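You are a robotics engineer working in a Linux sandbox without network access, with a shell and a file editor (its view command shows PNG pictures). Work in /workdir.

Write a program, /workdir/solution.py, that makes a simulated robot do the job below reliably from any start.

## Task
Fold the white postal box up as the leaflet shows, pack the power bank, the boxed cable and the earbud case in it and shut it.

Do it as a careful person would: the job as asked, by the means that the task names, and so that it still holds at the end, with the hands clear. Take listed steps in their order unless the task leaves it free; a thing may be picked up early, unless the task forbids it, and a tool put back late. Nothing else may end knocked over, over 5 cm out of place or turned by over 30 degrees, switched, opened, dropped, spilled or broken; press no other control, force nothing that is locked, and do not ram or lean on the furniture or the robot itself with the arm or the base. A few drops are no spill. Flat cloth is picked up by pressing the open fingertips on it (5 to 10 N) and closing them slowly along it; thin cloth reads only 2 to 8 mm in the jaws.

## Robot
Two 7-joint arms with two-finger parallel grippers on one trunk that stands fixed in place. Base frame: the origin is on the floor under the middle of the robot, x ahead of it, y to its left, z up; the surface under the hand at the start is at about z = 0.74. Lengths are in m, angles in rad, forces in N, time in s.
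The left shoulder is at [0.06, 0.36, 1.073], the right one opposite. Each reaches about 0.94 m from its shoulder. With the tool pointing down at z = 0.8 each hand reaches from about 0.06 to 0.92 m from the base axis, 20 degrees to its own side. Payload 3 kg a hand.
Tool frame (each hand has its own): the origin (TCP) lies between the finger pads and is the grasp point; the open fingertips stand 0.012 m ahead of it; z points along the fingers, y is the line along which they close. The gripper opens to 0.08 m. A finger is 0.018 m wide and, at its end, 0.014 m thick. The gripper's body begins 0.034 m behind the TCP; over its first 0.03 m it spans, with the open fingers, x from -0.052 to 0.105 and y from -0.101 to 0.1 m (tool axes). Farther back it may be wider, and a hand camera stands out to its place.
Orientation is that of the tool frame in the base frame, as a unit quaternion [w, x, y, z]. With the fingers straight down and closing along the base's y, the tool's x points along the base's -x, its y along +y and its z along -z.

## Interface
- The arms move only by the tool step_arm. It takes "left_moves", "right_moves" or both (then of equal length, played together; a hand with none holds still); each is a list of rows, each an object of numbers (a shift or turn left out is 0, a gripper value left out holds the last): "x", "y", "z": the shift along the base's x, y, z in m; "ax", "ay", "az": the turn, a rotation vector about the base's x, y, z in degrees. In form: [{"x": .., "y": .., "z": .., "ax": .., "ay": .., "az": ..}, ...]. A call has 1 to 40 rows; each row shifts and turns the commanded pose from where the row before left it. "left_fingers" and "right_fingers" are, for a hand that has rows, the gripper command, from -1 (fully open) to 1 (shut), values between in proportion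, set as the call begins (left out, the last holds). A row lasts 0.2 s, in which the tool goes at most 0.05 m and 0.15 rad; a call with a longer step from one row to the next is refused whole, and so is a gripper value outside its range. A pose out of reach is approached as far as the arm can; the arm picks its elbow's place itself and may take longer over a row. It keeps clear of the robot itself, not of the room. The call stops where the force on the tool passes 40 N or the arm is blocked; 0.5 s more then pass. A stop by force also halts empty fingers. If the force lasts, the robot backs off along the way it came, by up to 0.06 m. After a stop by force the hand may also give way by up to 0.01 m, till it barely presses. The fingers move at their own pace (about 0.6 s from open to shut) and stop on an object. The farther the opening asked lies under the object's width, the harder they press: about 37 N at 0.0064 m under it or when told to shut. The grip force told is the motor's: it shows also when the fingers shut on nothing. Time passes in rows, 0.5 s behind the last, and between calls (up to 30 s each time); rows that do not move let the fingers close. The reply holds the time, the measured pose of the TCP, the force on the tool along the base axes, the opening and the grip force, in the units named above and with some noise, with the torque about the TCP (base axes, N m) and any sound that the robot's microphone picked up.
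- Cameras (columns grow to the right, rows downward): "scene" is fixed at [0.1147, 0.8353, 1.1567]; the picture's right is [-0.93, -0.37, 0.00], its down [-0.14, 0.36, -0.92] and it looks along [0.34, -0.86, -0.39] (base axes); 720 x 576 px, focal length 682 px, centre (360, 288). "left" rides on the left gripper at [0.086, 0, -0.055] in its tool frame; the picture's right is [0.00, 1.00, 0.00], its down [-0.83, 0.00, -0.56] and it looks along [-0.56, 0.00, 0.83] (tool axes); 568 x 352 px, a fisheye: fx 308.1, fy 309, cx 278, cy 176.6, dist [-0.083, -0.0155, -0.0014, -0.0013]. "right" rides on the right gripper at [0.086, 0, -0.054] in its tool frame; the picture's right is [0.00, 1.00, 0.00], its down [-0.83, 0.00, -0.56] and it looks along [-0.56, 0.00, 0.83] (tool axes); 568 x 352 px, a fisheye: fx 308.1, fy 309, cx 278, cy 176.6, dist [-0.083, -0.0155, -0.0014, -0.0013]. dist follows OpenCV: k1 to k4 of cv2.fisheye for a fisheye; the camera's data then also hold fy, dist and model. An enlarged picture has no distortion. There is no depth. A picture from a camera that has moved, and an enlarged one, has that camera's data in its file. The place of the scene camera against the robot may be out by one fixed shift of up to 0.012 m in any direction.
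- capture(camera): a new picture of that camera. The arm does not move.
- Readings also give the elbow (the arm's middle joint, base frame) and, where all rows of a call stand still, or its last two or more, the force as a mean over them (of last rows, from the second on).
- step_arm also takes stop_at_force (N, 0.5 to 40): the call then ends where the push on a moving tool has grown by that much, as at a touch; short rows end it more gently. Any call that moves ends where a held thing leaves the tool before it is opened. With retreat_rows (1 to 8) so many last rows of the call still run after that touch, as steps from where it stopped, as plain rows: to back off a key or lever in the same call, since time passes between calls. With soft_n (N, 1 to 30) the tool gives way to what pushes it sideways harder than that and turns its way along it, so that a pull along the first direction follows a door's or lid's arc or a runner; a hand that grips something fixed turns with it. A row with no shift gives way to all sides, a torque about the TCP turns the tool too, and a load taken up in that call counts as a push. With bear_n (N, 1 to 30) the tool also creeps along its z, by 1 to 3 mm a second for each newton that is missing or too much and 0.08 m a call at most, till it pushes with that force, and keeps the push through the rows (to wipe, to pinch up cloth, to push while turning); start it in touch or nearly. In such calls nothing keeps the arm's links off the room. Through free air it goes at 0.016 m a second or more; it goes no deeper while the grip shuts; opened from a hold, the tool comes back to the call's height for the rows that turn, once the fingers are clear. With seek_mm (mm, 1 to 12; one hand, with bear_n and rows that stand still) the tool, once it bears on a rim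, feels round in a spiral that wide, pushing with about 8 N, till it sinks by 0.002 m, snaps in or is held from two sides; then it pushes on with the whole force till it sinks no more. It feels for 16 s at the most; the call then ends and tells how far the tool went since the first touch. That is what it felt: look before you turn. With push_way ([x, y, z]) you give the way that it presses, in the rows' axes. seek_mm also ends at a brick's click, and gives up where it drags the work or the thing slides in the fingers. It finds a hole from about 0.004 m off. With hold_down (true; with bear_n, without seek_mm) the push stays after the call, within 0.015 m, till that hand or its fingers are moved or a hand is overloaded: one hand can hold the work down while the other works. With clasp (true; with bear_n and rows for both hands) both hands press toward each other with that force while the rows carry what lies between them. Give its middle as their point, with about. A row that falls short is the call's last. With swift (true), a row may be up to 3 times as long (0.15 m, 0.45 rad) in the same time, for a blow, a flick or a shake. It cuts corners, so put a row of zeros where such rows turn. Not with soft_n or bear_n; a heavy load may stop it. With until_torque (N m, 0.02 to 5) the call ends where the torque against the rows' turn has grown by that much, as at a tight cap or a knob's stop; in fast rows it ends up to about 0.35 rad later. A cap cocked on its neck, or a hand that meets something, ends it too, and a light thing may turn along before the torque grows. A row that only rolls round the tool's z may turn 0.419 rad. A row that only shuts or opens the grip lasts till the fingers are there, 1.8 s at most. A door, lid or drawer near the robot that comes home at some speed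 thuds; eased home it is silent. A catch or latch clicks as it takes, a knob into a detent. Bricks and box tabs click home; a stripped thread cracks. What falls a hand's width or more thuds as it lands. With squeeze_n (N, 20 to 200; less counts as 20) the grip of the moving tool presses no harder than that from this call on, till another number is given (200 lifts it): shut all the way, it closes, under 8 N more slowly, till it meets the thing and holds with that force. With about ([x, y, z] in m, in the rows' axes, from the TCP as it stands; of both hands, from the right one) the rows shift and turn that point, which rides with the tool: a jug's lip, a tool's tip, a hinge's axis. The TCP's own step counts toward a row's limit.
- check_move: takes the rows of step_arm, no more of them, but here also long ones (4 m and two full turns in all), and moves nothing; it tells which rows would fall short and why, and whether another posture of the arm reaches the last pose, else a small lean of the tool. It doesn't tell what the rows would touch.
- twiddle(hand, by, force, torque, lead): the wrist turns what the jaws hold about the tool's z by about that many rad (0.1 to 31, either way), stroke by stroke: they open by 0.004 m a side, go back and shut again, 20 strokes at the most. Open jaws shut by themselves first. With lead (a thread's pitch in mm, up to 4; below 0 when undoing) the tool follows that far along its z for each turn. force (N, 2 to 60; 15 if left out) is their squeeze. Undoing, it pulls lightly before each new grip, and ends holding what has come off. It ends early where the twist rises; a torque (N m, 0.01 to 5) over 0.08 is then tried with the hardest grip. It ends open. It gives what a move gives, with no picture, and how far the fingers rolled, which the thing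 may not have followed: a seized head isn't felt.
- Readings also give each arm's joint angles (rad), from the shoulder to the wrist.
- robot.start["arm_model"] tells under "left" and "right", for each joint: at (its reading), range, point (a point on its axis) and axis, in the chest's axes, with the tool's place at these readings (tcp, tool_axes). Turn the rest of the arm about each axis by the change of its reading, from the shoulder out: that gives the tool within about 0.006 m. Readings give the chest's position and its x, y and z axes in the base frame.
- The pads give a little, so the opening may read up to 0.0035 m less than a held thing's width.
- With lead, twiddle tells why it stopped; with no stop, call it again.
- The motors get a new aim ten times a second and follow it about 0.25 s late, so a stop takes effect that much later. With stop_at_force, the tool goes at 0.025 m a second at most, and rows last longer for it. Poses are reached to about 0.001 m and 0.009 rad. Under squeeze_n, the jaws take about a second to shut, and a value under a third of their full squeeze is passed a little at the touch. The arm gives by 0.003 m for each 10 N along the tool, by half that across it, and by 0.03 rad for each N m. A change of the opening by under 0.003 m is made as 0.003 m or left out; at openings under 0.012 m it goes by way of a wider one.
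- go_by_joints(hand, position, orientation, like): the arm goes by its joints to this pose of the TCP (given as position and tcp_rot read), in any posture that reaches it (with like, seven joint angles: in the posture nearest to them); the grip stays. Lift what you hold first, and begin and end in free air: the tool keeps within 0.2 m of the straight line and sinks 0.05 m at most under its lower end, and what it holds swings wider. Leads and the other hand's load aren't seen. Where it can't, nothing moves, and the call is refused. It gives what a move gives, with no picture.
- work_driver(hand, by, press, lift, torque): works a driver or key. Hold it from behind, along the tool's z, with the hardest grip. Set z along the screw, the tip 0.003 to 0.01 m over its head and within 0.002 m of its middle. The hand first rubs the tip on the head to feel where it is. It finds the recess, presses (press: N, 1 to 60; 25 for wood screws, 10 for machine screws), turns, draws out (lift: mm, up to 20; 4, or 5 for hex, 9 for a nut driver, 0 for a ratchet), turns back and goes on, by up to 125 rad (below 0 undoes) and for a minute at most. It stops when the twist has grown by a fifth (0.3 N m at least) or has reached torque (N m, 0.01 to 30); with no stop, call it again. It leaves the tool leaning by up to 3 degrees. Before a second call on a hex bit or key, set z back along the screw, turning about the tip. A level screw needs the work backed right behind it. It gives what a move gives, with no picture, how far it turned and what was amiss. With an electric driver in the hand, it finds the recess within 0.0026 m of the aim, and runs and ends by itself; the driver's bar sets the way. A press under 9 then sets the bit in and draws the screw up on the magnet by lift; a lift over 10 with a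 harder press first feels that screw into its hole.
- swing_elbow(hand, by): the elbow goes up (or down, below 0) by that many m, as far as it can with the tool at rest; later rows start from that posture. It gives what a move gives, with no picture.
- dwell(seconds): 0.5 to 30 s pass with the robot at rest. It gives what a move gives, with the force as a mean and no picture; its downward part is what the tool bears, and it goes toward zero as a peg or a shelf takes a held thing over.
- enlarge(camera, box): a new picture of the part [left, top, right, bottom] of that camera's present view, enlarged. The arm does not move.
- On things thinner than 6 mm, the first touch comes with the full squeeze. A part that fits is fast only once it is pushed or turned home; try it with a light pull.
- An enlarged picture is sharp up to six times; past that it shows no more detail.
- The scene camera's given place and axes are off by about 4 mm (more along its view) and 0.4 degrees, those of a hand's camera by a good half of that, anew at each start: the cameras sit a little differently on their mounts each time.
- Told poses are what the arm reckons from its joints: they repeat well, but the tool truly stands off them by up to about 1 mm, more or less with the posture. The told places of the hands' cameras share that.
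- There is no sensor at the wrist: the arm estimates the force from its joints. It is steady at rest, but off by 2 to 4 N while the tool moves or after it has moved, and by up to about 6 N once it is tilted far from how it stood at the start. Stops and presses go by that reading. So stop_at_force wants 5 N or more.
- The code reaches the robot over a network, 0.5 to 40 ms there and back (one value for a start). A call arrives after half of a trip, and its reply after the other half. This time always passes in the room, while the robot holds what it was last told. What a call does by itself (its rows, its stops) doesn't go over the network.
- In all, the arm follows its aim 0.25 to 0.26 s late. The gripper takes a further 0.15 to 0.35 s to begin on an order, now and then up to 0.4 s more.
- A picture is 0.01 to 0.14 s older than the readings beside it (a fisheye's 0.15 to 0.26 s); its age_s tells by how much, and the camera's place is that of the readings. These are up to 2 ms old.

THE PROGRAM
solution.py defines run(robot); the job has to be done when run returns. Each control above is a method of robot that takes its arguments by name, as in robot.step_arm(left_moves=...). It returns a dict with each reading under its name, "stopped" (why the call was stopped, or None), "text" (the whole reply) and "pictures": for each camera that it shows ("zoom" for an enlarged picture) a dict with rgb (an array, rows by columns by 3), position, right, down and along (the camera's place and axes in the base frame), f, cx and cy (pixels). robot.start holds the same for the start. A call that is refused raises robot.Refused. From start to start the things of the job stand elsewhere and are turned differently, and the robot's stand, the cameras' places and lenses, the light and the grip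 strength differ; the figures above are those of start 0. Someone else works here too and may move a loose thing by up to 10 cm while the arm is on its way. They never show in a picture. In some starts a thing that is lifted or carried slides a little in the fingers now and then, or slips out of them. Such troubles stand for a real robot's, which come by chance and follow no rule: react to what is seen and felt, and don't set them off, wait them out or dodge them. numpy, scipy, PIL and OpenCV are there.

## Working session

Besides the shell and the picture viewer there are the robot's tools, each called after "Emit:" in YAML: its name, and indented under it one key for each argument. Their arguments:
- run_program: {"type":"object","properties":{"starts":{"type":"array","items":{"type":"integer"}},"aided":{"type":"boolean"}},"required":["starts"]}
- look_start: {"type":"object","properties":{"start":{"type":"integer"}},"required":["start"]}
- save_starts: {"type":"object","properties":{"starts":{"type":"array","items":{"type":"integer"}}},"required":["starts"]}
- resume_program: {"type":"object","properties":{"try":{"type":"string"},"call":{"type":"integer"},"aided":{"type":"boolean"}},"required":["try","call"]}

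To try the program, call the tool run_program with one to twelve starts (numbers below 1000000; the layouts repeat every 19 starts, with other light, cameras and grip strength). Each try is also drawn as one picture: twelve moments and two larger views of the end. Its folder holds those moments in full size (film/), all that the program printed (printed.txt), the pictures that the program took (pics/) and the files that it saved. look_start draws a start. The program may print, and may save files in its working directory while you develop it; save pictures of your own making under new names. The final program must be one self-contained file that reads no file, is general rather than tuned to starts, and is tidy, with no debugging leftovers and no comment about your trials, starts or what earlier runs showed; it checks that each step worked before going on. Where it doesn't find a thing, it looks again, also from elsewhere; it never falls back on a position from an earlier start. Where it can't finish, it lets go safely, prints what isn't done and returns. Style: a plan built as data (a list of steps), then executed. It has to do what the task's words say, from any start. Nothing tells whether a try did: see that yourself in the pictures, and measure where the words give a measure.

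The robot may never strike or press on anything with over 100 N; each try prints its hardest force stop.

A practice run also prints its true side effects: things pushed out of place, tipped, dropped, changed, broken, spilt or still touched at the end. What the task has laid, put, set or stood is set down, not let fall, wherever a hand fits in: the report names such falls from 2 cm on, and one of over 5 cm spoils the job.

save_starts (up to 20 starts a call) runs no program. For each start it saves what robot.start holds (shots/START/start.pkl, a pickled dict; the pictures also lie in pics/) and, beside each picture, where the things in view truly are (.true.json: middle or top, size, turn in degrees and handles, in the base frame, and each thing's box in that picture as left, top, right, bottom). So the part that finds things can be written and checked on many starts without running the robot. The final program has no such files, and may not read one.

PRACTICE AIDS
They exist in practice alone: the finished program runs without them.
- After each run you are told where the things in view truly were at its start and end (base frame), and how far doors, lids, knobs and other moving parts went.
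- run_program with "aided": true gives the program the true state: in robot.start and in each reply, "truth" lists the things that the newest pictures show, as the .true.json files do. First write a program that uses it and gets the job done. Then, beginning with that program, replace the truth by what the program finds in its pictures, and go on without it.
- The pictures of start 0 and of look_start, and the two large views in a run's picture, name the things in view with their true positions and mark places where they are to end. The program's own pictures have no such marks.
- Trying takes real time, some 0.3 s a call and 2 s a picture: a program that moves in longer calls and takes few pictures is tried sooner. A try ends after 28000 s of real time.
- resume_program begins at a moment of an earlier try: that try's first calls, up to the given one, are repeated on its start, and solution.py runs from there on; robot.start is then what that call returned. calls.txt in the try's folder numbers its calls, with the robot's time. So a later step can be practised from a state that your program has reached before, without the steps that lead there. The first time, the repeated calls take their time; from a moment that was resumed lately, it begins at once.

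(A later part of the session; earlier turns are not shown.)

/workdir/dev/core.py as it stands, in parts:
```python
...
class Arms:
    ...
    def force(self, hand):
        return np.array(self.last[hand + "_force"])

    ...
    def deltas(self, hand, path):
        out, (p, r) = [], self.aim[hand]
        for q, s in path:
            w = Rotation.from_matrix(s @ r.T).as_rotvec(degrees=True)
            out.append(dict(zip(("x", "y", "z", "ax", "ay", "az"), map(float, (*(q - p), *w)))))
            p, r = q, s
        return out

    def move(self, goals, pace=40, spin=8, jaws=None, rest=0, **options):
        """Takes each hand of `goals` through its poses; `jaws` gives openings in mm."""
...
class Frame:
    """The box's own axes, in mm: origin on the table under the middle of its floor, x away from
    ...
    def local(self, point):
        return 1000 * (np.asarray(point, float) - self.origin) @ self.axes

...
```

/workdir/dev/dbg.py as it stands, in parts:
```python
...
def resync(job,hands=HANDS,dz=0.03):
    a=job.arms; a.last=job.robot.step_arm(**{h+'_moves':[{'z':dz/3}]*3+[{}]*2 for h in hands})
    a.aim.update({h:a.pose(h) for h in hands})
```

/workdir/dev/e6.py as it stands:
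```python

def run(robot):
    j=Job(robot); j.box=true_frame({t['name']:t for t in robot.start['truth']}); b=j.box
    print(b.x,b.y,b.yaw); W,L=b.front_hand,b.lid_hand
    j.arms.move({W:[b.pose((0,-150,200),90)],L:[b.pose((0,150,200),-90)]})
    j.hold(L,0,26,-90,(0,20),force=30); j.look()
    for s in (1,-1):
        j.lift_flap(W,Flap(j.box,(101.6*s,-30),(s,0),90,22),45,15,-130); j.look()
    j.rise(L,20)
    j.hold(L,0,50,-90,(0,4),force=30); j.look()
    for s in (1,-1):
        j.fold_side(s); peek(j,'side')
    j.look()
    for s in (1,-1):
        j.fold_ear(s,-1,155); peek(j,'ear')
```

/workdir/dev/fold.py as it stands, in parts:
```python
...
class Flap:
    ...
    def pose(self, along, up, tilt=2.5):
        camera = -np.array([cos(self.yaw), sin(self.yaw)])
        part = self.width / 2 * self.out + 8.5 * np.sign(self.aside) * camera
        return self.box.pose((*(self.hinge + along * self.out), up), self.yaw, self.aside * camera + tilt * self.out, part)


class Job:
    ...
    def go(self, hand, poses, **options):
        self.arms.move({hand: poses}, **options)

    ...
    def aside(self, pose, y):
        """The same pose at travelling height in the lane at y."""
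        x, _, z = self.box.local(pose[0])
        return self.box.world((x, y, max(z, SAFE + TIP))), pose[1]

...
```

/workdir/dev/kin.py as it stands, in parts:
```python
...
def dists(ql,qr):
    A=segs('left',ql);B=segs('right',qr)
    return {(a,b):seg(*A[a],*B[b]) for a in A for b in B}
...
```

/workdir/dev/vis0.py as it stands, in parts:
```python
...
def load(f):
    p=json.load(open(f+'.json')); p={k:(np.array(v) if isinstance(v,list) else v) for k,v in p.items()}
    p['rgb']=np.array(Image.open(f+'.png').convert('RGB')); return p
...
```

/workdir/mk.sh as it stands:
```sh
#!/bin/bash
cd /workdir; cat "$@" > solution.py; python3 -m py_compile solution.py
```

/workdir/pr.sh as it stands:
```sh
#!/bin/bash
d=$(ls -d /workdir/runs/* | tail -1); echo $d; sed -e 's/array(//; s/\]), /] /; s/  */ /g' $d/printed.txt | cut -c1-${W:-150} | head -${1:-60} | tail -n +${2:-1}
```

Emit:
run_program:
  starts: [5]
  aided: true

```text
start 5: the program crashed; ended at 19 s after 13 calls; force stops 0; side effects: post box is still touched; post box right side is still touched; picture: runs/037_start5/film.png
truly, at the start (base frame, m): white postal box middle [0.451, 0.046, 0.741], turned 2.0 degrees; power bank middle [0.5, 0.49, 0.75], turned 94.0 degrees; white postal box inside top [0.451, 0.047, 0.743], turned 2.0 degrees; boxed cable middle [0.575, -0.237, 0.75], turned 54.0 degrees; earbud case middle [0.457, -0.36, 0.75], turned -166.0 degrees; white postal box right lid wing middle [0.558, 0.246, 0.741], turned to 0.0 degrees (shut 90.0, open 0.0); box leaflet middle [0.844, 0.251, 0.873], turned -95.0 degrees; white postal box inner wall middle [0.457, -0.105, 0.741], turned to 0.0 degrees (shut 90.0, open 0.0); white postal box right back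 ear middle [0.572, 0.149, 0.741], turned to 0.0 degrees (shut 90.0, open 0.0); white postal box wall top middle [0.456, -0.079, 0.741], turned to -0.0 degrees (shut 90.0, open 0.0); white postal box right front ear middle [0.579, -0.052, 0.741], turned to -0.0 degrees (shut 90.0, open 0.0); white postal box front wall middle [0.455, -0.054, 0.741], turned to -0.0 degrees (shut 90.0, open 0.0); white postal box lid middle [0.444, 0.239, 0.741], turned to 0.0 degrees (shut 90.0, open 0.0); white postal box lid flap middle [0.441, 0.328, 0.741], turned to 0.0 degrees (shut 90.0, open 0.0); white postal box back wall middle [0.448, 0.145, 0.741], turned to -0.0 degrees (shut 90.0, open 0.0); white postal box right side middle [0.575, 0.05, 0.741], turned to 0.0 degrees (shut 90.0, open 0.0)
truly, at the end (base frame, m): white postal box middle [0.451, 0.045, 0.741], turned 2.0 degrees; power bank middle [0.5, 0.49, 0.75], turned 94.0 degrees; white postal box inside top [0.451, 0.047, 0.743], turned 2.0 degrees; boxed cable middle [0.575, -0.237, 0.75], turned 54.0 degrees; white postal box right side middle [0.575, 0.05, 0.741], turned to 0.0 degrees (shut 90.0, open 0.0); white postal box back wall middle [0.448, 0.145, 0.741], turned to 0.0 degrees (shut 90.0, open 0.0); white postal box right front ear middle [0.579, -0.052, 0.742], turned to 0.0 degrees (shut 90.0, open 0.0); white postal box left side middle [0.327, 0.041, 0.741], turned to 0.0 degrees (shut 90.0, open 0.0); white postal box right back ear middle [0.572, 0.148, 0.741], turned to 0.0 degrees (shut 90.0, open 0.0); white postal box front wall middle [0.455, -0.054, 0.742], turned to -0.0 degrees (shut 90.0, open 0.0); white postal box left back ear middle [0.324, 0.14, 0.741], turned to 0.0 degrees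 (shut 90.0, open 0.0); white postal box wall top middle [0.455, -0.08, 0.742], turned to -0.0 degrees (shut 90.0, open 0.0); white postal box inner wall middle [0.456, -0.105, 0.742], turned to -0.0 degrees (shut 90.0, open 0.0); white postal box lid middle [0.445, 0.239, 0.741], turned to -0.0 degrees (shut 90.0, open 0.0); white postal box left front ear middle [0.331, -0.06, 0.742], turned to 0.0 degrees (shut 90.0, open 0.0); white postal box left lid wing middle [0.33, 0.238, 0.741], turned to 0.0 degrees (shut 90.0, open 0.0)
truly, parts that move: white postal box right lid wing turns from 90 (shut) to 0 (open) degrees: 0 at the start, 0 to 0 on the way, 0 at the end; white postal box inner wall turns from 90 (shut) to 0 (open) degrees: 0 at the start, 0 to 0 on the way, -0 at the end; white postal box right back ear turns from 90 (shut) to 0 (open) degrees: 0 at the start, 0 to 0 on the way, 0 at the end; white postal box wall top turns from 90 (shut) to 0 (open) degrees: -0 at the start, -0 to -0 on the way, -0 at the end; white postal box right front ear turns from 90 (shut) to 0 (open) degrees: -0 at the start, -0 to -0 on the way, 0 at the end; white postal box front wall turns from 90 (shut) to 0 (open) degrees: -0 at the start, -0 to -0 on the way, -0 at the end; white postal box lid turns from 90 (shut) to 0 (open) degrees: 0 at the start, 0 to 0 on the way, -0 at the end; white postal box lid flap turns from 90 (shut) to 0 (open) degrees: 0 at the start, 0 to 0 on the way, 0 at the end
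0.451077624807255 0.045550736176194484 2.0141324223966377
    hold l [ 0.2 25.2  5.9] err [ 0.9 -1.1 10.9] F [-2.5  3.3 27.8] o=79.9
  ## look t=8 (array([-0.1,  0.5,  1. ]), 2.0, 0) 
    inset 4.5 lack 9.6 r [106.1 -23.6   5.6] err [ 3.8 -1.5  1.6] F [ 7.1  0.  -0.6] o=79.9
    inset 8.5 lack 7.2 r [105.9 -23.7   5.7] err [ 7.6 -1.6  1.7] F [ 9.6  2.  -1.2] o=79.9
    inset 11.5 lack 7.4 r [105.8 -23.8   5.4] err [10.6 -1.7  1.4] F [ 9.4  1.8 -0.3] o=79.9
    inset 14.6 lack 7.6 r [105.8 -23.8   5.4] err [13.6 -1.7  1.4] F [ 9.2  1.7 -0.3] o=79.9
           l [-0.2 25.1  5.9] err [ 0.8 -1.2 10.9] F [-3.5  3.4 30.7] o=79.9
Traceback (most recent call last):
  File "solution.py", line 366, in run
    j.lift_flap(W,Flap(j.box,(101.6*s,-30),(s,0),90,22),45,15,-130); j.look()
    ~~~~~~~~~~~^^^^^^^^^^^^^^^^^^^^^^^^^^^^^^^^^^^^^^^^^^^^^^^^^^^^
  File "solution.py", line 251, in lift_flap
    self.go(hand, [flap.pose((length - inset) * cos(a), (length - inset) * sin(a) + min(a / 6, 3) - 1) for a in steps(0, 32, 4)], pace=4)
    ~~~~~~~^^^^^^^^^^^^^^^^^^^^^^^^^^^^^^^^^^^^^^^^^^^^^^^^^^^^^^^^^^^^^^^^^^^^^^^^^^^^^^^^^^^^^^^^^^^^^^^^^^^^^^^^^^^^^^^^^^^^^^^^^^^^^^
  File "solution.py", line 186, in go
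    self.arms.move({hand: poses}, **options)
    ~~~~~~~~~~~~~~^^^^^^^^^^^^^^^^^^^^^^^^^^
  File "solution.py", line 84, in move
    raise Failed("the arm stopped: %s" % trouble)
<run_path>.Failed: the arm stopped: row 1 (row 1: the arm would meet the other arm; short by 0.003 m and 0.0 rad)
```

```bash
cd /workdir && cat > dev/g1.py <<'EOF'

import re,pickle
def run(robot):
    j=Job(robot); b=j.box=Frame(0.45,0.0,0); W,L=b.front_hand,b.lid_hand; A=j.arms
    out=[]
    def probe(tag,far,near):
        try: j.go(W,[far])
        except Failed as e: print(tag,'far blocked',e); return
        path=[(far[0]+(near[0]-far[0])*k/40,far[1]) for k in range(1,41)]
        r=robot.check_move(**{W+'_moves':A.deltas(W,path)})
        t=r['text']; m=re.search(r'row (\d+)',t)
        k=int(m.group(1)) if m and 'other arm' in t else None
        if not out: print(t)
        p=path[k-1] if k else None
        out.append((tag,A.aim[L],p))
        print(tag, b.local(p[0]+p[1][:,2]*.012) if k else t[:100])
    Z=100
    for hy,hl in ((-90,(0,0)),(-90,(0,20)),(0,(0,0))):
        A.move({W:[b.pose((0,-250,Z),90)]}); A.move({L:[b.pose((0,0,Z),hy,hl)]})
        print('holder',hy,hl)
        for x in (0,100,140):
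            for wl in (0,-22):
                probe('y90 x%d l%d'%(x,wl),b.pose((x,-140,Z),90,(0,wl)),b.pose((x,-20,Z),90,(0,wl)))
        probe('y90 x100 up30',b.pose((100,-140,Z+30),90,(0,-22)),b.pose((100,-20,Z+30),90,(0,-22)))
        j.go(W,[b.pose((0,-260,Z),90)])
        for x in (0,60):
            for wl in (0,-25):
                probe('y0 x%d l%d'%(x,wl),b.pose((x,-240,Z),0,(0,wl)),b.pose((x,-80,Z),0,(0,wl)))
    pickle.dump(out,open('guard.pkl','wb'))
EOF
./mk.sh dev/core.py dev/dbg.py dev/fold.py dev/g1.py
```

```text
(no output)
```

Emit:
run_program:
  starts: [5]

```text
start 5: the program ran to its end; ended at 72 s after 75 calls; force stops 0; side effects: none; picture: runs/038_start5/film.png
truly, at the start (base frame, m): white postal box middle [0.451, 0.046, 0.741], turned 2.0 degrees; power bank middle [0.5, 0.49, 0.75], turned 94.0 degrees; white postal box inside top [0.451, 0.047, 0.743], turned 2.0 degrees; boxed cable middle [0.575, -0.237, 0.75], turned 54.0 degrees; earbud case middle [0.457, -0.36, 0.75], turned -166.0 degrees; white postal box right lid wing middle [0.558, 0.246, 0.741], turned to 0.0 degrees (shut 90.0, open 0.0); box leaflet middle [0.844, 0.251, 0.873], turned -95.0 degrees; white postal box inner wall middle [0.457, -0.105, 0.741], turned to 0.0 degrees (shut 90.0, open 0.0); white postal box right back ear middle [0.572, 0.149, 0.741], turned to 0.0 degrees (shut 90.0, open 0.0); white postal box wall top middle [0.456, -0.079, 0.741], turned to -0.0 degrees (shut 90.0, open 0.0); white postal box right front ear middle [0.579, -0.052, 0.741], turned to -0.0 degrees (shut 90.0, open 0.0); white postal box front wall middle [0.455, -0.054, 0.741], turned to -0.0 degrees (shut 90.0, open 0.0); white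 postal box lid middle [0.444, 0.239, 0.741], turned to 0.0 degrees (shut 90.0, open 0.0); white postal box lid flap middle [0.441, 0.328, 0.741], turned to 0.0 degrees (shut 90.0, open 0.0); white postal box back wall middle [0.448, 0.145, 0.741], turned to -0.0 degrees (shut 90.0, open 0.0); white postal box right side middle [0.575, 0.05, 0.741], turned to 0.0 degrees (shut 90.0, open 0.0)
truly, at the end (base frame, m): white postal box middle [0.451, 0.046, 0.741], turned 2.0 degrees; power bank middle [0.5, 0.49, 0.75], turned 94.0 degrees; white postal box inside top [0.451, 0.047, 0.743], turned 2.0 degrees; boxed cable middle [0.575, -0.237, 0.75], turned 54.0 degrees; earbud case middle [0.457, -0.36, 0.75], turned -166.0 degrees; white postal box front wall middle [0.455, -0.054, 0.741], turned to -0.0 degrees (shut 90.0, open 0.0); white postal box wall top middle [0.456, -0.079, 0.741], turned to -0.0 degrees (shut 90.0, open 0.0); white postal box inner wall middle [0.457, -0.105, 0.741], turned to 0.0 degrees (shut 90.0, open 0.0); white postal box left side middle [0.327, 0.041, 0.741], turned to 0.0 degrees (shut 90.0, open 0.0); white postal box left front ear middle [0.331, -0.06, 0.741], turned to -0.0 degrees (shut 90.0, open 0.0); white postal box right side middle [0.575, 0.05, 0.741], turned to 0.0 degrees (shut 90.0, open 0.0); white postal box right front ear middle [0.579, -0.052, 0.741], turned to -0.0 degrees (shut 90.0, open 0.0); white postal box back wall middle [0.448, 0.145, 0.741], turned to -0.0 degrees (shut 90.0, open 0.0); white postal box left back ear middle [0.324, 0.14, 0.741], turned to 0.0 degrees (shut 90.0, open 0.0); white postal box right back ear middle [0.572, 0.149, 0.741], turned to 0.0 degrees (shut 90.0, open 0.0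); white postal box lid middle [0.444, 0.239, 0.741], turned to 0.0 degrees (shut 90.0, open 0.0)
truly, parts that move: white postal box right lid wing turns from 90 (shut) to 0 (open) degrees: 0 at the start, 0 to 0 on the way, 0 at the end; white postal box inner wall turns from 90 (shut) to 0 (open) degrees: 0 at the start, 0 to 0 on the way, 0 at the end; white postal box right back ear turns from 90 (shut) to 0 (open) degrees: 0 at the start, 0 to 0 on the way, 0 at the end; white postal box wall top turns from 90 (shut) to 0 (open) degrees: -0 at the start, -0 to -0 on the way, -0 at the end; white postal box right front ear turns from 90 (shut) to 0 (open) degrees: -0 at the start, -0 to -0 on the way, -0 at the end; white postal box front wall turns from 90 (shut) to 0 (open) degrees: -0 at the start, -0 to -0 on the way, -0 at the end; white postal box lid turns from 90 (shut) to 0 (open) degrees: 0 at the start, 0 to 0 on the way, 0 at the end; white postal box lid flap turns from 90 (shut) to 0 (open) degrees: 0 at the start, 0 to 0 on the way, 0 at the end
holder -90 (0, 0)
every row is in reach
y90 x0 l0 every row is in reach
y90 x0 l-22 every row is in reach
y90 x100 l0 every row is in reach
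y90 x100 l-22 every row is in reach
y90 x140 l0 every row is in reach
y90 x140 l-22 every row is in reach
y90 x100 up30 every row is in reach
y0 x0 l0 [  0. -92. 100.]
y0 x0 l-25 every row is in reach
y0 x60 l0 every row is in reach
y0 x60 l-25 every row is in reach
holder -90 (0, 20)
y90 x0 l0 every row is in reach
y90 x0 l-22 every row is in reach
y90 x100 l0 every row is in reach
y90 x100 l-22 every row is in reach
y90 x140 l0 every row is in reach
y90 x140 l-22 every row is in reach
y90 x100 up30 every row is in reach
y0 x0 l0 every row is in reach
y0 x0 l-25 every row is in reach
y0 x60 l0 every row is in reach
y0 x60 l-25 every row is in reach
holder 0 (0, 0)
y90 x0 l0 [  0. -89. 100.]
y90 x0 l-22 every row is in reach
y90 x100 l0 every row is in reach
y90 x100 l-22 every row is in reach
y90 x140 l0 every row is in reach
y90 x140 l-22 every row is in reach
y90 x100 up30 every row is in reach
y0 x0 l0 [  0. -88. 100.]
y0 x0 l-25 every row is in reach
y0 x60 l0 every row is in reach
y0 x60 l-25 every row is in reach
```

```bash
cd /workdir && cat > dev/g1.py <<'EOF'

import re,pickle
def run(robot):
    j=Job(robot); b=j.box=Frame(0.45,0.0,0); W,L=b.front_hand,b.lid_hand; A=j.arms
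    out=[]
    def probe(tag,far,near):
        try: j.go(W,[far])
        except Failed as e: print(tag,'far blocked',e); return
        try: j.go(W,[near],pace=12); why='free'
        except Failed as e: why=str(e)[17:]; why='guard' if 'other arm' in why else why[:40]
        p=A.pose(W); out.append((tag,why,A.pose(L),p,A.last['left_joint angles'],A.last['right_joint angles']))
        print(tag, b.local(p[0]+p[1][:,2]*.012), why)
        j.go(W,[far])
    Z=100
    for hy,hl in ((-90,(0,0)),(-90,(0,20)),(0,(0,0))):
        A.move({W:[b.pose((0,-250,Z),90)]}); A.move({L:[b.pose((0,0,Z),hy,hl)]})
        print('holder',hy,hl); Y=-140 if hy else -200
        for x,wl in ((0,0),(0,-22),(100,-22),(150,-22),(-100,-22),(-150,-22),(150,0)):
            probe('y90 x%d l%d'%(x,wl),b.pose((x,Y,Z),90,(0,wl)),b.pose((x,0,Z),90,(0,wl)))
        j.go(W,[b.pose((0,-260,Z),90)])
        for x,wl in ((0,0),(0,-25),(60,0),(-60,0)):
            probe('y0 x%d l%d'%(x,wl),b.pose((x,Y-90,Z),0,(0,wl)),b.pose((x,-60,Z),0,(0,wl)))
    pickle.dump(out,open('guard.pkl','wb'))
EOF
./mk.sh dev/core.py dev/dbg.py dev/fold.py dev/g1.py
```

```text
(no output)
```

Emit:
run_program:
  starts: [5]
  aided: true

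```text
start 5: the program ran to its end; ended at 236 s after 106 calls; force stops 6, the hardest at 55 N; side effects: none; picture: runs/039_start5/film.png
truly, at the start (base frame, m): white postal box middle [0.451, 0.046, 0.741], turned 2.0 degrees; power bank middle [0.5, 0.49, 0.75], turned 94.0 degrees; white postal box inside top [0.451, 0.047, 0.743], turned 2.0 degrees; boxed cable middle [0.575, -0.237, 0.75], turned 54.0 degrees; earbud case middle [0.457, -0.36, 0.75], turned -166.0 degrees; white postal box right lid wing middle [0.558, 0.246, 0.741], turned to 0.0 degrees (shut 90.0, open 0.0); box leaflet middle [0.844, 0.251, 0.873], turned -95.0 degrees; white postal box inner wall middle [0.457, -0.105, 0.741], turned to 0.0 degrees (shut 90.0, open 0.0); white postal box right back ear middle [0.572, 0.149, 0.741], turned to 0.0 degrees (shut 90.0, open 0.0); white postal box wall top middle [0.456, -0.079, 0.741], turned to -0.0 degrees (shut 90.0, open 0.0); white postal box right front ear middle [0.579, -0.052, 0.741], turned to -0.0 degrees (shut 90.0, open 0.0); white postal box front wall middle [0.455, -0.054, 0.741], turned to -0.0 degrees (shut 90.0, open 0.0); white postal box lid middle [0.444, 0.239, 0.741], turned to 0.0 degrees (shut 90.0, open 0.0); white postal box lid flap middle [0.441, 0.328, 0.741], turned to 0.0 degrees (shut 90.0, open 0.0); white postal box back wall middle [0.448, 0.145, 0.741], turned to -0.0 degrees (shut 90.0, open 0.0); white postal box right side middle [0.575, 0.05, 0.741], turned to 0.0 degrees (shut 90.0, open 0.0)
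truly, at the end (base frame, m): white postal box middle [0.451, 0.046, 0.741], turned 2.0 degrees; power bank middle [0.5, 0.49, 0.75], turned 94.0 degrees; white postal box inside top [0.451, 0.047, 0.743], turned 2.0 degrees; boxed cable middle [0.575, -0.237, 0.75], turned 54.0 degrees; earbud case middle [0.457, -0.36, 0.75], turned -166.0 degrees; white postal box back wall middle [0.448, 0.145, 0.741], turned to -0.0 degrees (shut 90.0, open 0.0); white postal box right side middle [0.575, 0.05, 0.741], turned to 0.0 degrees (shut 90.0, open 0.0); white postal box right back ear middle [0.572, 0.149, 0.741], turned to 0.0 degrees (shut 90.0, open 0.0); white postal box front wall middle [0.455, -0.054, 0.741], turned to -0.0 degrees (shut 90.0, open 0.0); white postal box left side middle [0.327, 0.041, 0.741], turned to 0.0 degrees (shut 90.0, open 0.0); white postal box lid middle [0.444, 0.239, 0.741], turned to 0.0 degrees (shut 90.0, open 0.0); white postal box left back ear middle [0.324, 0.14, 0.741], turned to 0.0 degrees (shut 90.0, open 0.0); white postal box wall top middle [0.456, -0.079, 0.741], turned to -0.0 degrees (shut 90.0, open 0.0); white postal box right front ear middle [0.579, -0.052, 0.741], turned to -0.0 degrees (shut 90.0, open 0.0); white postal box right lid wing middle [0.558, 0.246, 0.741], turned to 0.0 degrees (shut 90.0, open 0.0); white postal box inner wall middle [0.457, -0.105, 0.741], turned to 0.0 degrees (shut 90.0, open 0.0)
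truly, parts that move: white postal box right lid wing turns from 90 (shut) to 0 (open) degrees: 0 at the start, 0 to 0 on the way, 0 at the end; white postal box inner wall turns from 90 (shut) to 0 (open) degrees: 0 at the start, 0 to 0 on the way, 0 at the end; white postal box right back ear turns from 90 (shut) to 0 (open) degrees: 0 at the start, 0 to 0 on the way, 0 at the end; white postal box wall top turns from 90 (shut) to 0 (open) degrees: -0 at the start, -0 to -0 on the way, -0 at the end; white postal box right front ear turns from 90 (shut) to 0 (open) degrees: -0 at the start, -0 to -0 on the way, -0 at the end; white postal box front wall turns from 90 (shut) to 0 (open) degrees: -0 at the start, -0 to -0 on the way, -0 at the end; white postal box lid turns from 90 (shut) to 0 (open) degrees: 0 at the start, 0 to 0 on the way, 0 at the end; white postal box lid flap turns from 90 (shut) to 0 (open) degrees: 0 at the start, 0 to 0 on the way, 0 at the end
holder -90 (0, 0)
y90 x0 l0 [  -0.2 -101.4   99.7] guard
y90 x0 l-22 [  3.8 -54.9  99.8] guard
y90 x100 l-22 [103.6 -13.1  99.6] free
y90 x150 l-22 [149.8  -2.3 100. ] free
y90 x-100 l-22 [-96.8 -11.8  99.3] free
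y90 x-150 l-22 [-149.9   -2.1  100.3] free
y90 x150 l0 [ 150.6 -137.    99.8] guard
y0 x0 l0 [  -0.  -118.7   97.4] guard
y0 x0 l-25 [  2.6 -81.7 102.7] guard
y0 x60 l0 [  57.6 -107.7   98.3] guard
y0 x-60 l0 [-58.2 -84.4  96.8] guard
holder -90 (0, 20)
y90 x0 l0 [  2.3 -29.2  98. ] guard
y90 x0 l-22 [  1.1  -2.5 100.4] free
y90 x100 l-22 [99.7  1.3 99.3] free
y90 x150 l-22 [150.3   1.2 100.4] free
y90 x-100 l-22 [-99.6   1.5 100. ] free
y90 x-150 l-22 far blocked the arm stopped: row 1 (row 1: the arm would meet the robot's body; short by 0.022 m and 0.0 rad)
y90 x150 l0 [149.6  -0.4  99. ] free
y0 x0 l0 [  1.8 -69.1  97.5] free
y0 x0 l-25 [ -0.3 -60.9  99.5] free
y0 x60 l0 [ 60.2 -62.7  99.1] free
y0 x-60 l0 [-60.2 -61.9  99.8] free
holder 0 (0, 0)
y90 x0 l0 [  2.  -89.2  97.4] guard
y90 x0 l-22 [  3.5 -44.9 100.8] guard
y90 x100 l-22 [101.3  -6.7 100. ] free
y90 x150 l-22 [150.1   0.3  99.6] free
y90 x-100 l-22 [-97.5  -4.   99.8] free
y90 x-150 l-22 [-150.3    1.    99.4] free
y90 x150 l0 [150.2   2.6  99.7] free
y0 x0 l0 [   2.2 -100.8   96.4] guard
y0 x0 l-25 [  1.6 -63.8 101.6] free
y0 x60 l0 [ 59.  -61.4 100.9] free
y0 x-60 l0 [-60.6 -61.2 100.9] free
```

```bash
cd /workdir && ls runs/039_start5; cut -c1-220 runs/039_start5/calls.txt | sed -n 1,14p; python3 - <<'EOF'
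import sys,pickle; sys.path.insert(0,'dev')
from kin import *
np.set_printoptions(precision=2,suppress=True,linewidth=200)
for tag,why,pl,pr,ql,qr in pickle.load(open('runs/039_start5/guard.pkl','rb')):
    d=dists(ql,qr); k=sorted(d,key=d.get)[:4]
    print(tag,why,(pl[0]-[.45,0,.852])*1000,[(a+'-'+b,int(1000*d[a,b])) for a,b in k])
EOF
```

```text
calls.txt
film
film.png
guard.pkl
pics
printed.txt
solution.py
1 3.0 s step_arm
2 5.9 s step_arm
3 7.1 s step_arm
4 8.4 s step_arm
5 9.3 s step_arm
6 10.4 s step_arm
7 14.4 s step_arm
8 15.6 s step_arm
9 16.7 s step_arm
10 20.0 s step_arm
11 21.3 s step_arm
12 22.3 s step_arm
13 25.2 s step_arm
14 26.6 s step_arm
y90 x0 l0 guard [ 0.1  1.7 -1.1] [('hand-hand', 103), ('l7-l7', 104), ('l7-hand', 113), ('hand-l7', 113)]
y90 x0 l-22 guard [ 4.1 14.9 -2.5] [('hand-hand', 108), ('l7-hand', 122), ('l7-l7', 131), ('hand-l7', 132)]
y90 x100 l-22 free [ 6.  25.4 -4.3] [('hand-hand', 76), ('l7-hand', 97), ('hand-l7', 104), ('l7-l7', 136)]
y90 x150 l-22 free [ 4.2 14.6 -2.1] [('hand-hand', 46), ('l7-hand', 100), ('hand-l7', 105), ('l7-w6', 143)]
y90 x-100 l-22 free [ 6.7 24.7 -4.1] [('hand-hand', 74), ('l7-hand', 100), ('hand-l7', 103), ('l7-l7', 141)]
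y90 x-150 l-22 free [ 4.1 14.3 -2.2] [('hand-hand', 48), ('l7-hand', 108), ('hand-l7', 111), ('w6-l7', 160)]
y90 x150 l0 guard [ 4.  14.2 -2.1] [('l7-w6', 143), ('hand-hand', 152), ('l7-fore', 171), ('hand-l7', 176)]
y0 x0 l0 guard [ 6.  26.6 -3.4] [('hand-hand', 84), ('l7-hand', 98), ('l7-l7', 160), ('hand-l7', 162)]
y0 x0 l-25 guard [ 8.3 25.4 -1.1] [('hand-hand', 91), ('l7-hand', 94), ('hand-l7', 173), ('l7-l7', 176)]
y0 x60 l0 guard [ 5.5 18.2 -1.5] [('hand-hand', 60), ('l7-hand', 94), ('hand-l7', 137), ('l7-l7', 142)]
y0 x-60 l0 guard [ 6.9 26.9 -4.6] [('hand-hand', 52), ('l7-hand', 94), ('hand-l7', 131), ('l7-l7', 141)]
y90 x0 l0 guard [11.6 43.1 -5.4] [('hand-hand', 107), ('hand-l7', 123), ('l7-hand', 132), ('l7-l7', 133)]
y90 x0 l-22 free [12.9 47.5 -5.3] [('hand-hand', 110), ('l7-hand', 135), ('hand-l7', 136), ('l7-l7', 149)]
y90 x100 l-22 free [12.2 44.1 -5. ] [('hand-hand', 99), ('hand-l7', 125), ('l7-hand', 126), ('l7-l7', 162)]
y90 x150 l-22 free [12.1 44.1 -5. ] [('hand-hand', 99), ('hand-l7', 142), ('l7-hand', 143), ('l7-l7', 195)]
y90 x-100 l-22 free [12.  43.9 -5. ] [('hand-hand', 101), ('l7-hand', 132), ('hand-l7', 134), ('l7-l7', 177)]
y90 x150 l0 free [12.2 43.9 -5.2] [('hand-hand', 73), ('hand-l7', 113), ('l7-hand', 119), ('l7-l7', 167)]
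y0 x0 l0 free [15.9 51.4 -3.9] [('hand-hand', 88), ('l7-hand', 113), ('hand-l7', 167), ('l7-l7', 182)]
y0 x0 l-25 free [12.3 43.9 -5.1] [('hand-hand', 110), ('l7-hand', 126), ('hand-l7', 192), ('w6-hand', 203)]
y0 x60 l0 free [12.1 44.1 -4.9] [('hand-hand', 68), ('l7-hand', 104), ('hand-l7', 149), ('l7-l7', 167)]
y0 x-60 l0 free [12.1 44.1 -5.1] [('hand-hand', 69), ('l7-hand', 117), ('hand-l7', 149), ('w6-hand', 172)]
y90 x0 l0 guard [14.  58.2 -7.4] [('hand-hand', 85), ('hand-l7', 99), ('l7-l7', 160), ('l7-hand', 162)]
y90 x0 l-22 guard [15.3 74.1 -9.5] [('hand-hand', 86), ('hand-l7', 111), ('l7-hand', 165), ('l7-l7', 178)]
y90 x100 l-22 free [ 16.5  82.  -11.3] [('hand-hand', 62), ('hand-l7', 125), ('l7-hand', 141), ('l7-l7', 178)]
y90 x150 l-22 free [ 16.1  74.6 -10.1] [('hand-hand', 81), ('l7-hand', 142), ('hand-l7', 158), ('l7-l7', 197)]
y90 x-100 l-22 free [ 17.2  80.5 -11.1] [('hand-hand', 68), ('hand-l7', 136), ('l7-hand', 139), ('w6-l7', 175)]
y90 x-150 l-22 free [ 15.8  74.5 -10.2] [('hand-hand', 96), ('l7-hand', 143), ('w6-l7', 171), ('hand-l7', 172)]
y90 x150 l0 free [ 15.8  74.5 -10.1] [('hand-hand', 73), ('l7-hand', 118), ('hand-l7', 151), ('l7-w6', 158)]
y0 x0 l0 guard [ 18.4  89.3 -11.8] [('hand-hand', 65), ('l7-hand', 143), ('hand-l7', 144), ('l7-l7', 212)]
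y0 x0 l-25 free [ 18.4  93.4 -11.4] [('hand-hand', 73), ('l7-hand', 143), ('hand-l7', 154), ('w6-hand', 200)]
y0 x60 l0 free [ 17.9  89.3 -12. ] [('hand-hand', 50), ('hand-l7', 109), ('l7-hand', 111), ('l7-l7', 169)]
y0 x-60 l0 free [ 17.8  89.3 -12. ] [('hand-hand', 74), ('l7-hand', 116), ('hand-l7', 122), ('w6-hand', 158)]
```

View /workdir/runs/039_start5/film.png

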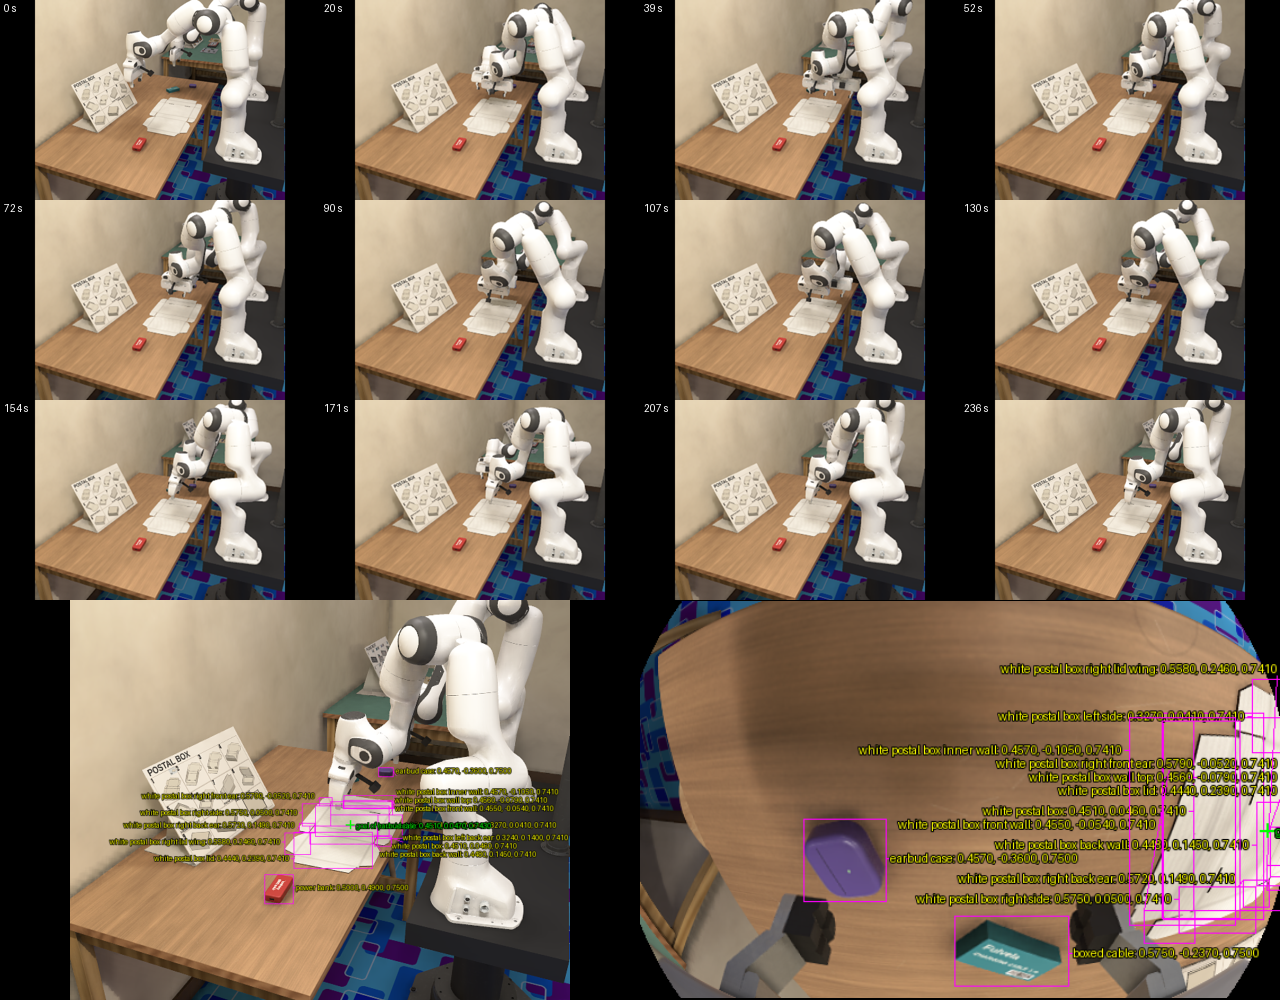

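```bash
cd /workdir && cat > dev/g2.py <<'EOF'

import re,pickle
def run(robot):
    j=Job(robot); b=j.box=Frame(0.451077,0.04555,2.014); W,L=b.front_hand,b.lid_hand; A=j.arms
    out=[]
    def note(tag):
        p=A.pose(W); out.append((tag,'',A.pose(L),p,A.last['left_joint angles'],A.last['right_joint angles']))
        print(tag,b.local(p[0]+p[1][:,2]*.012),A.force(W),A.force(L))
    note('start')
    resync(j,(W,),0.02)
    for y in (-23,-28,-33,-40,-50):
      for s in (1,-1):
        j.go(W,[b.pose((s*115,-90,40),90,(0,-22))])
        j.go(W,[b.pose((s*115,-60,25),90,(0,-22))])
        try: j.go(W,[b.pose((s*115,y,25),90,(0,-22)),b.pose((s*10,y,25),90,(0,-22))],pace=8); why='free'
        except Failed as e: why=str(e)[17:90]
        note('y%d %s'%(y,why))
        j.go(W,[j.aside(A.aim[W],-90)])
    pickle.dump(out,open('guard.pkl','wb'))
EOF
./mk.sh dev/core.py dev/dbg.py dev/fold.py dev/g2.py
```

```text
(no output)
```

Emit:
resume_program:
  try: "037_start5"
  call: 11

```text
start 5: the program ran to its end; ended at 96 s after 41 calls; force stops 0; side effects: post box is still touched; picture: runs/040_start5/film.png
truly, at the start (base frame, m): white postal box middle [0.451, 0.046, 0.741], turned 2.0 degrees; power bank middle [0.5, 0.49, 0.75], turned 94.0 degrees; white postal box inside top [0.451, 0.047, 0.743], turned 2.0 degrees; boxed cable middle [0.575, -0.237, 0.75], turned 54.0 degrees; earbud case middle [0.457, -0.36, 0.75], turned -166.0 degrees; white postal box right lid wing middle [0.558, 0.246, 0.741], turned to 0.0 degrees (shut 90.0, open 0.0); box leaflet middle [0.844, 0.251, 0.873], turned -95.0 degrees; white postal box inner wall middle [0.457, -0.105, 0.741], turned to 0.0 degrees (shut 90.0, open 0.0); white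 postal box right back ear middle [0.572, 0.149, 0.741], turned to 0.0 degrees (shut 90.0, open 0.0); white postal box wall top middle [0.456, -0.079, 0.741], turned to -0.0 degrees (shut 90.0, open 0.0); white postal box right front ear middle [0.579, -0.052, 0.741], turned to -0.0 degrees (shut 90.0, open 0.0); white postal box front wall middle [0.455, -0.054, 0.741], turned to -0.0 degrees (shut 90.0, open 0.0); white postal box lid middle [0.444, 0.239, 0.741], turned to 0.0 degrees (shut 90.0, open 0.0); white postal box lid flap middle [0.441, 0.328, 0.741], turned to 0.0 degrees (shut 90.0, open 0.0); white postal box back wall middle [0.448, 0.145, 0.741], turned to -0.0 degrees (shut 90.0, open 0.0); white postal box right side middle [0.575, 0.05, 0.741], turned to 0.0 degrees (shut 90.0, open 0.0)
truly, at the end (base frame, m): white postal box middle [0.454, 0.047, 0.741], turned 2.0 degrees; power bank middle [0.5, 0.49, 0.75], turned 94.0 degrees; white postal box inside top [0.454, 0.049, 0.743], turned 2.0 degrees; boxed cable middle [0.575, -0.237, 0.75], turned 54.0 degrees; white postal box back wall middle [0.45, 0.146, 0.742], turned to 0.0 degrees (shut 90.0, open 0.0); white postal box front wall middle [0.458, -0.052, 0.742], turned to 0.0 degrees (shut 90.0, open 0.0); white postal box wall top middle [0.459, -0.078, 0.742], turned to -0.0 degrees (shut 90.0, open 0.0); white postal box inner wall middle [0.46, -0.103, 0.742], turned to -0.0 degrees (shut 90.0, open 0.0); white postal box right side middle [0.578, 0.052, 0.742], turned to 1.4 degrees (shut 90.0, open 0.0); white postal box left side middle [0.33, 0.042, 0.742], turned to 0.0 degrees (shut 90.0, open 0.0); white postal box left front ear middle [0.334, -0.059, 0.742], turned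 to 0.0 degrees (shut 90.0, open 0.0); white postal box right back ear middle [0.574, 0.15, 0.742], turned to 0.0 degrees (shut 90.0, open 0.0); white postal box left back ear middle [0.326, 0.141, 0.742], turned to 0.0 degrees (shut 90.0, open 0.0); white postal box lid middle [0.447, 0.24, 0.742], turned to -0.0 degrees (shut 90.0, open 0.0); white postal box right front ear middle [0.582, -0.05, 0.742], turned to -0.0 degrees (shut 90.0, open 0.0); white postal box right lid wing middle [0.561, 0.247, 0.742], turned to -0.0 degrees (shut 90.0, open 0.0)
truly, parts that move: white postal box right lid wing turns from 90 (shut) to 0 (open) degrees: 0 at the start, 0 to 0 on the way, -0 at the end; white postal box inner wall turns from 90 (shut) to 0 (open) degrees: 0 at the start, 0 to 0 on the way, -0 at the end; white postal box right back ear turns from 90 (shut) to 0 (open) degrees: 0 at the start, 0 to 0 on the way, 0 at the end; white postal box wall top turns from 90 (shut) to 0 (open) degrees: -0 at the start, -0 to -0 on the way, -0 at the end; white postal box right front ear turns from 90 (shut) to 0 (open) degrees: -0 at the start, -0 to -0 on the way, -0 at the end; white postal box front wall turns from 90 (shut) to 0 (open) degrees: -0 at the start, -0 to -0 on the way, 0 at the end; white postal box lid turns from 90 (shut) to 0 (open) degrees: 0 at the start, -0.1 to 0 on the way, -0 at the end; white postal box lid flap turns from 90 (shut) to 0 (open) degrees: 0 at the start, 0 to 0 on the way, 0 at the end
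start [106.3 -23.8   5.5] [ 9.3  2.1 -0.3] [-3.7  3.3 30.8]
y-23 row 7 (row 7: the arm would meet the other arm; short by 0.008 m and 0.0  [110.1 -23.1  24.5] [ 0.2 -0.8 -0.9] [-3.   3.4 30.2]
y-23 free [-19.8 -20.4  25.7] [-25.3  -3.4   2.5] [13.9  1.2 24.4]
y-28 free [ 10.  -27.5  25.1] [ 2.1  0.9 -1.5] [ 6.   2.6 26.1]
y-28 free [-11.1 -26.2  24.7] [-0.2 -0.4 -1.5] [ 4.8  3.  26.6]
y-33 free [ 10.  -31.8  25.3] [ 0.3 -0.1 -0.8] [ 4.5  2.9 26. ]
y-33 free [-10.  -31.8  25.2] [ 1.4 -2.  -2.2] [ 3.6  3.  27. ]
y-40 free [  9.8 -39.   25.2] [ 0.2 -0.1 -1. ] [ 3.8  2.6 25.7]
y-40 free [ -9.6 -38.   25.4] [-0.1  0.3 -0.9] [ 3.1  3.1 26.8]
y-50 free [  9.9 -48.2  25.4] [2.1 0.9 0.5] [ 2.9  3.5 26.7]
y-50 free [-10.3 -47.6  25.1] [1.9 0.9 0. ] [ 2.3  3.7 27.4]
```

```bash
cd /workdir && sed -i 's/j.hold(L,0,26,/j.hold(L,0,28,/; s/(101.6\*s,-30)/(101.6*s,-37)/' dev/e6.py && ./mk.sh dev/core.py dev/dbg.py dev/fold.py dev/e6.py
```

```text
(no output)
```

Emit:
run_program:
  starts: [5]
  aided: true

```text
start 5: the program crashed; ended at 30 s after 21 calls; force stops 0; side effects: post box is still touched; picture: runs/041_start5/film.png
truly, at the start (base frame, m): white postal box middle [0.451, 0.046, 0.741], turned 2.0 degrees; power bank middle [0.5, 0.49, 0.75], turned 94.0 degrees; white postal box inside top [0.451, 0.047, 0.743], turned 2.0 degrees; boxed cable middle [0.575, -0.237, 0.75], turned 54.0 degrees; earbud case middle [0.457, -0.36, 0.75], turned -166.0 degrees; white postal box right lid wing middle [0.558, 0.246, 0.741], turned to 0.0 degrees (shut 90.0, open 0.0); box leaflet middle [0.844, 0.251, 0.873], turned -95.0 degrees; white postal box inner wall middle [0.457, -0.105, 0.741], turned to 0.0 degrees (shut 90.0, open 0.0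); white postal box right back ear middle [0.572, 0.149, 0.741], turned to 0.0 degrees (shut 90.0, open 0.0); white postal box wall top middle [0.456, -0.079, 0.741], turned to -0.0 degrees (shut 90.0, open 0.0); white postal box right front ear middle [0.579, -0.052, 0.741], turned to -0.0 degrees (shut 90.0, open 0.0); white postal box front wall middle [0.455, -0.054, 0.741], turned to -0.0 degrees (shut 90.0, open 0.0); white postal box lid middle [0.444, 0.239, 0.741], turned to 0.0 degrees (shut 90.0, open 0.0); white postal box lid flap middle [0.441, 0.328, 0.741], turned to 0.0 degrees (shut 90.0, open 0.0); white postal box back wall middle [0.448, 0.145, 0.741], turned to -0.0 degrees (shut 90.0, open 0.0); white postal box right side middle [0.575, 0.05, 0.741], turned to 0.0 degrees (shut 90.0, open 0.0)
truly, at the end (base frame, m): white postal box middle [0.448, 0.045, 0.741], turned 1.0 degrees; power bank middle [0.5, 0.49, 0.75], turned 94.0 degrees; white postal box inside top [0.448, 0.047, 0.743], turned 1.0 degrees; boxed cable middle [0.575, -0.237, 0.75], turned 54.0 degrees; white postal box right side middle [0.572, 0.048, 0.743], turned to 4.9 degrees (shut 90.0, open 0.0); white postal box back wall middle [0.446, 0.144, 0.742], turned to 0.0 degrees (shut 90.0, open 0.0); white postal box right front ear middle [0.574, -0.054, 0.743], turned to 0.0 degrees (shut 90.0, open 0.0); white postal box front wall middle [0.45, -0.054, 0.742], turned to 0.0 degrees (shut 90.0, open 0.0); white postal box left side middle [0.324, 0.043, 0.742], turned to 0.0 degrees (shut 90.0, open 0.0); white postal box right back ear middle [0.57, 0.146, 0.743], turned to 0.0 degrees (shut 90.0, open 0.0); white postal box wall top middle [0.451, -0.08, 0.742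], turned to -0.0 degrees (shut 90.0, open 0.0); white postal box left back ear middle [0.323, 0.141, 0.742], turned to 0.0 degrees (shut 90.0, open 0.0); white postal box inner wall middle [0.451, -0.105, 0.742], turned to -0.0 degrees (shut 90.0, open 0.0); white postal box lid middle [0.445, 0.238, 0.742], turned to -0.0 degrees (shut 90.0, open 0.0); white postal box left front ear middle [0.326, -0.059, 0.742], turned to 0.0 degrees (shut 90.0, open 0.0); white postal box left lid wing middle [0.33, 0.239, 0.742], turned to 0.0 degrees (shut 90.0, open 0.0)
truly, parts that move: white postal box right lid wing turns from 90 (shut) to 0 (open) degrees: 0 at the start, 0 to 0 on the way, 0 at the end; white postal box inner wall turns from 90 (shut) to 0 (open) degrees: 0 at the start, 0 to 0 on the way, -0 at the end; white postal box right back ear turns from 90 (shut) to 0 (open) degrees: 0 at the start, 0 to 0 on the way, 0 at the end; white postal box wall top turns from 90 (shut) to 0 (open) degrees: -0 at the start, -0 to -0 on the way, -0 at the end; white postal box right front ear turns from 90 (shut) to 0 (open) degrees: -0 at the start, -0 to -0 on the way, 0 at the end; white postal box front wall turns from 90 (shut) to 0 (open) degrees: -0 at the start, -0 to -0 on the way, 0 at the end; white postal box lid turns from 90 (shut) to 0 (open) degrees: 0 at the start, 0 to 0 on the way, -0 at the end; white postal box lid flap turns from 90 (shut) to 0 (open) degrees: 0 at the start, 0 to 0 on the way, 0 at the end
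0.451077624807255 0.045550736176194484 2.0141324223966377
    hold l [-0.2 27.   6. ] err [ 1.9 -1.4 11. ] F [-1.7  0.8 28. ] o=79.9
  ## look t=9 (array([-0.1,  0.5,  1. ]), 2.0, 0) 
    inset 4.5 lack 7.1 r [106.1 -30.5   5.6] err [ 3.8 -1.4  1.7] F [ 8.7  2.4 -0.3] o=79.9
    inset 7.5 lack 4.1 r [104.5 -31.9   6. ] err [ 5.2 -2.8  2.1] F [11.6  0.6 -2.2] o=79.9
    inset 9.2 lack 2.7 r [103.5 -32.2   6. ] err [ 5.9 -3.1  2. ] F [13.   0.3 -1.2] o=79.9
    inset 10.3 lack 1.0 r [103.2 -32.2   6. ] err [ 6.8 -3.1  2. ] F [14.7 -0.1 -0.8] o=79.9
           l [-2.1 26.4  6. ] err [ 0. -2. 11.] F [-4.7  2.2 30.7] o=79.9
    first r [100.2 -32.8  20.6] err [ 9.  -3.6 -4.7] F [14.4 -0.5 -0.4] o=79.9
  ## first t=22 (array([-3.1, -0.4,  1. ]), 1.0, 0) rside=19
  ## rest t=23 (array([-3.1, -0.4,  1. ]), 1.0, 0) rside=5
    inset 2.7 lack -0.0 r [113.7 -30.2   4.9] err [ 9.6 -1.1  1. ] F [ 9.9  3.8 10.5] o=79.9
Traceback (most recent call last):
  File "solution.py", line 366, in run
    j.lift_flap(W,Flap(j.box,(101.6*s,-37),(s,0),90,22),45,15,-130); j.look()
    ~~~~~~~~~~~^^^^^^^^^^^^^^^^^^^^^^^^^^^^^^^^^^^^^^^^^^^^^^^^^^^^
  File "solution.py", line 256, in lift_flap
    self.go(hand, [flap.pose(length * cos(a) - inset * np.interp(a, (30, 70), (1, 0.5)), length * (sin(a) - sin(6)) - 1 - a / 20) for a in steps(6, 70, 5)], pace=5)
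    ~~~~~~~^^^^^^^^^^^^^^^^^^^^^^^^^^^^^^^^^^^^^^^^^^^^^^^^^^^^^^^^^^^^^^^^^^^^^^^^^^^^^^^^^^^^^^^^^^^^^^^^^^^^^^^^^^^^^^^^^^^^^^^^^^^^^^^^^^^^^^^^^^^^^^^^^^^^^^^^^
  File "solution.py", line 186, in go
    self.arms.move({hand: poses}, **options)
    ~~~~~~~~~~~~~~^^^^^^^^^^^^^^^^^^^^^^^^^^
  File "solution.py", line 84, in move
    raise Failed("the arm stopped: %s" % trouble)
<run_path>.Failed: the arm stopped: row 11 (row 11: the arm would meet the other arm; short by 0.004 m and 0.0 rad)
```

```bash
cd /workdir && ./pr.sh 26
```

```text
/workdir/runs/041_start5
0.451077624807255 0.045550736176194484 2.0141324223966377
 hold l [-0.2 27. 6. ] err [ 1.9 -1.4 11. ] F [-1.7 0.8 28. ] o=79.9
 ## look t=9 ([-0.1, 0.5, 1. ] 2.0, 0) 
 inset 4.5 lack 7.1 r [106.1 -30.5 5.6] err [ 3.8 -1.4 1.7] F [ 8.7 2.4 -0.3] o=79.9
 inset 7.5 lack 4.1 r [104.5 -31.9 6. ] err [ 5.2 -2.8 2.1] F [11.6 0.6 -2.2] o=79.9
 inset 9.2 lack 2.7 r [103.5 -32.2 6. ] err [ 5.9 -3.1 2. ] F [13. 0.3 -1.2] o=79.9
 inset 10.3 lack 1.0 r [103.2 -32.2 6. ] err [ 6.8 -3.1 2. ] F [14.7 -0.1 -0.8] o=79.9
 l [-2.1 26.4 6. ] err [ 0. -2. 11.] F [-4.7 2.2 30.7] o=79.9
 first r [100.2 -32.8 20.6] err [ 9. -3.6 -4.7] F [14.4 -0.5 -0.4] o=79.9
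 ## first t=22 ([-3.1, -0.4, 1. ] 1.0, 0) rside=19
 ## rest t=23 ([-3.1, -0.4, 1. ] 1.0, 0) rside=5
 inset 2.7 lack -0.0 r [113.7 -30.2 4.9] err [ 9.6 -1.1 1. ] F [ 9.9 3.8 10.5] o=79.9
Traceback (most recent call last):
 File "solution.py", line 366, in run
 j.lift_flap(W,Flap(j.box,(101.6*s,-37),(s,0),90,22),45,15,-130); j.look()
 ~~~~~~~~~~~^^^^^^^^^^^^^^^^^^^^^^^^^^^^^^^^^^^^^^^^^^^^^^^^^^^^
 File "solution.py", line 256, in lift_flap
 self.go(hand, [flap.pose(length * cos(a) - inset * np.interp(a, (30, 70), (1, 0.5)), length * (sin(a) - sin(6)) - 1 - a / 20) for a in steps(6, 70, 5
 ~~~~~~~^^^^^^^^^^^^^^^^^^^^^^^^^^^^^^^^^^^^^^^^^^^^^^^^^^^^^^^^^^^^^^^^^^^^^^^^^^^^^^^^^^^^^^^^^^^^^^^^^^^^^^^^^^^^^^^^^^^^^^^^^^^^^^^^^^^^^^^^^^^^^^
 File "solution.py", line 186, in go
 self.arms.move({hand: poses}, **options)
 ~~~~~~~~~~~~~~^^^^^^^^^^^^^^^^^^^^^^^^^^
```

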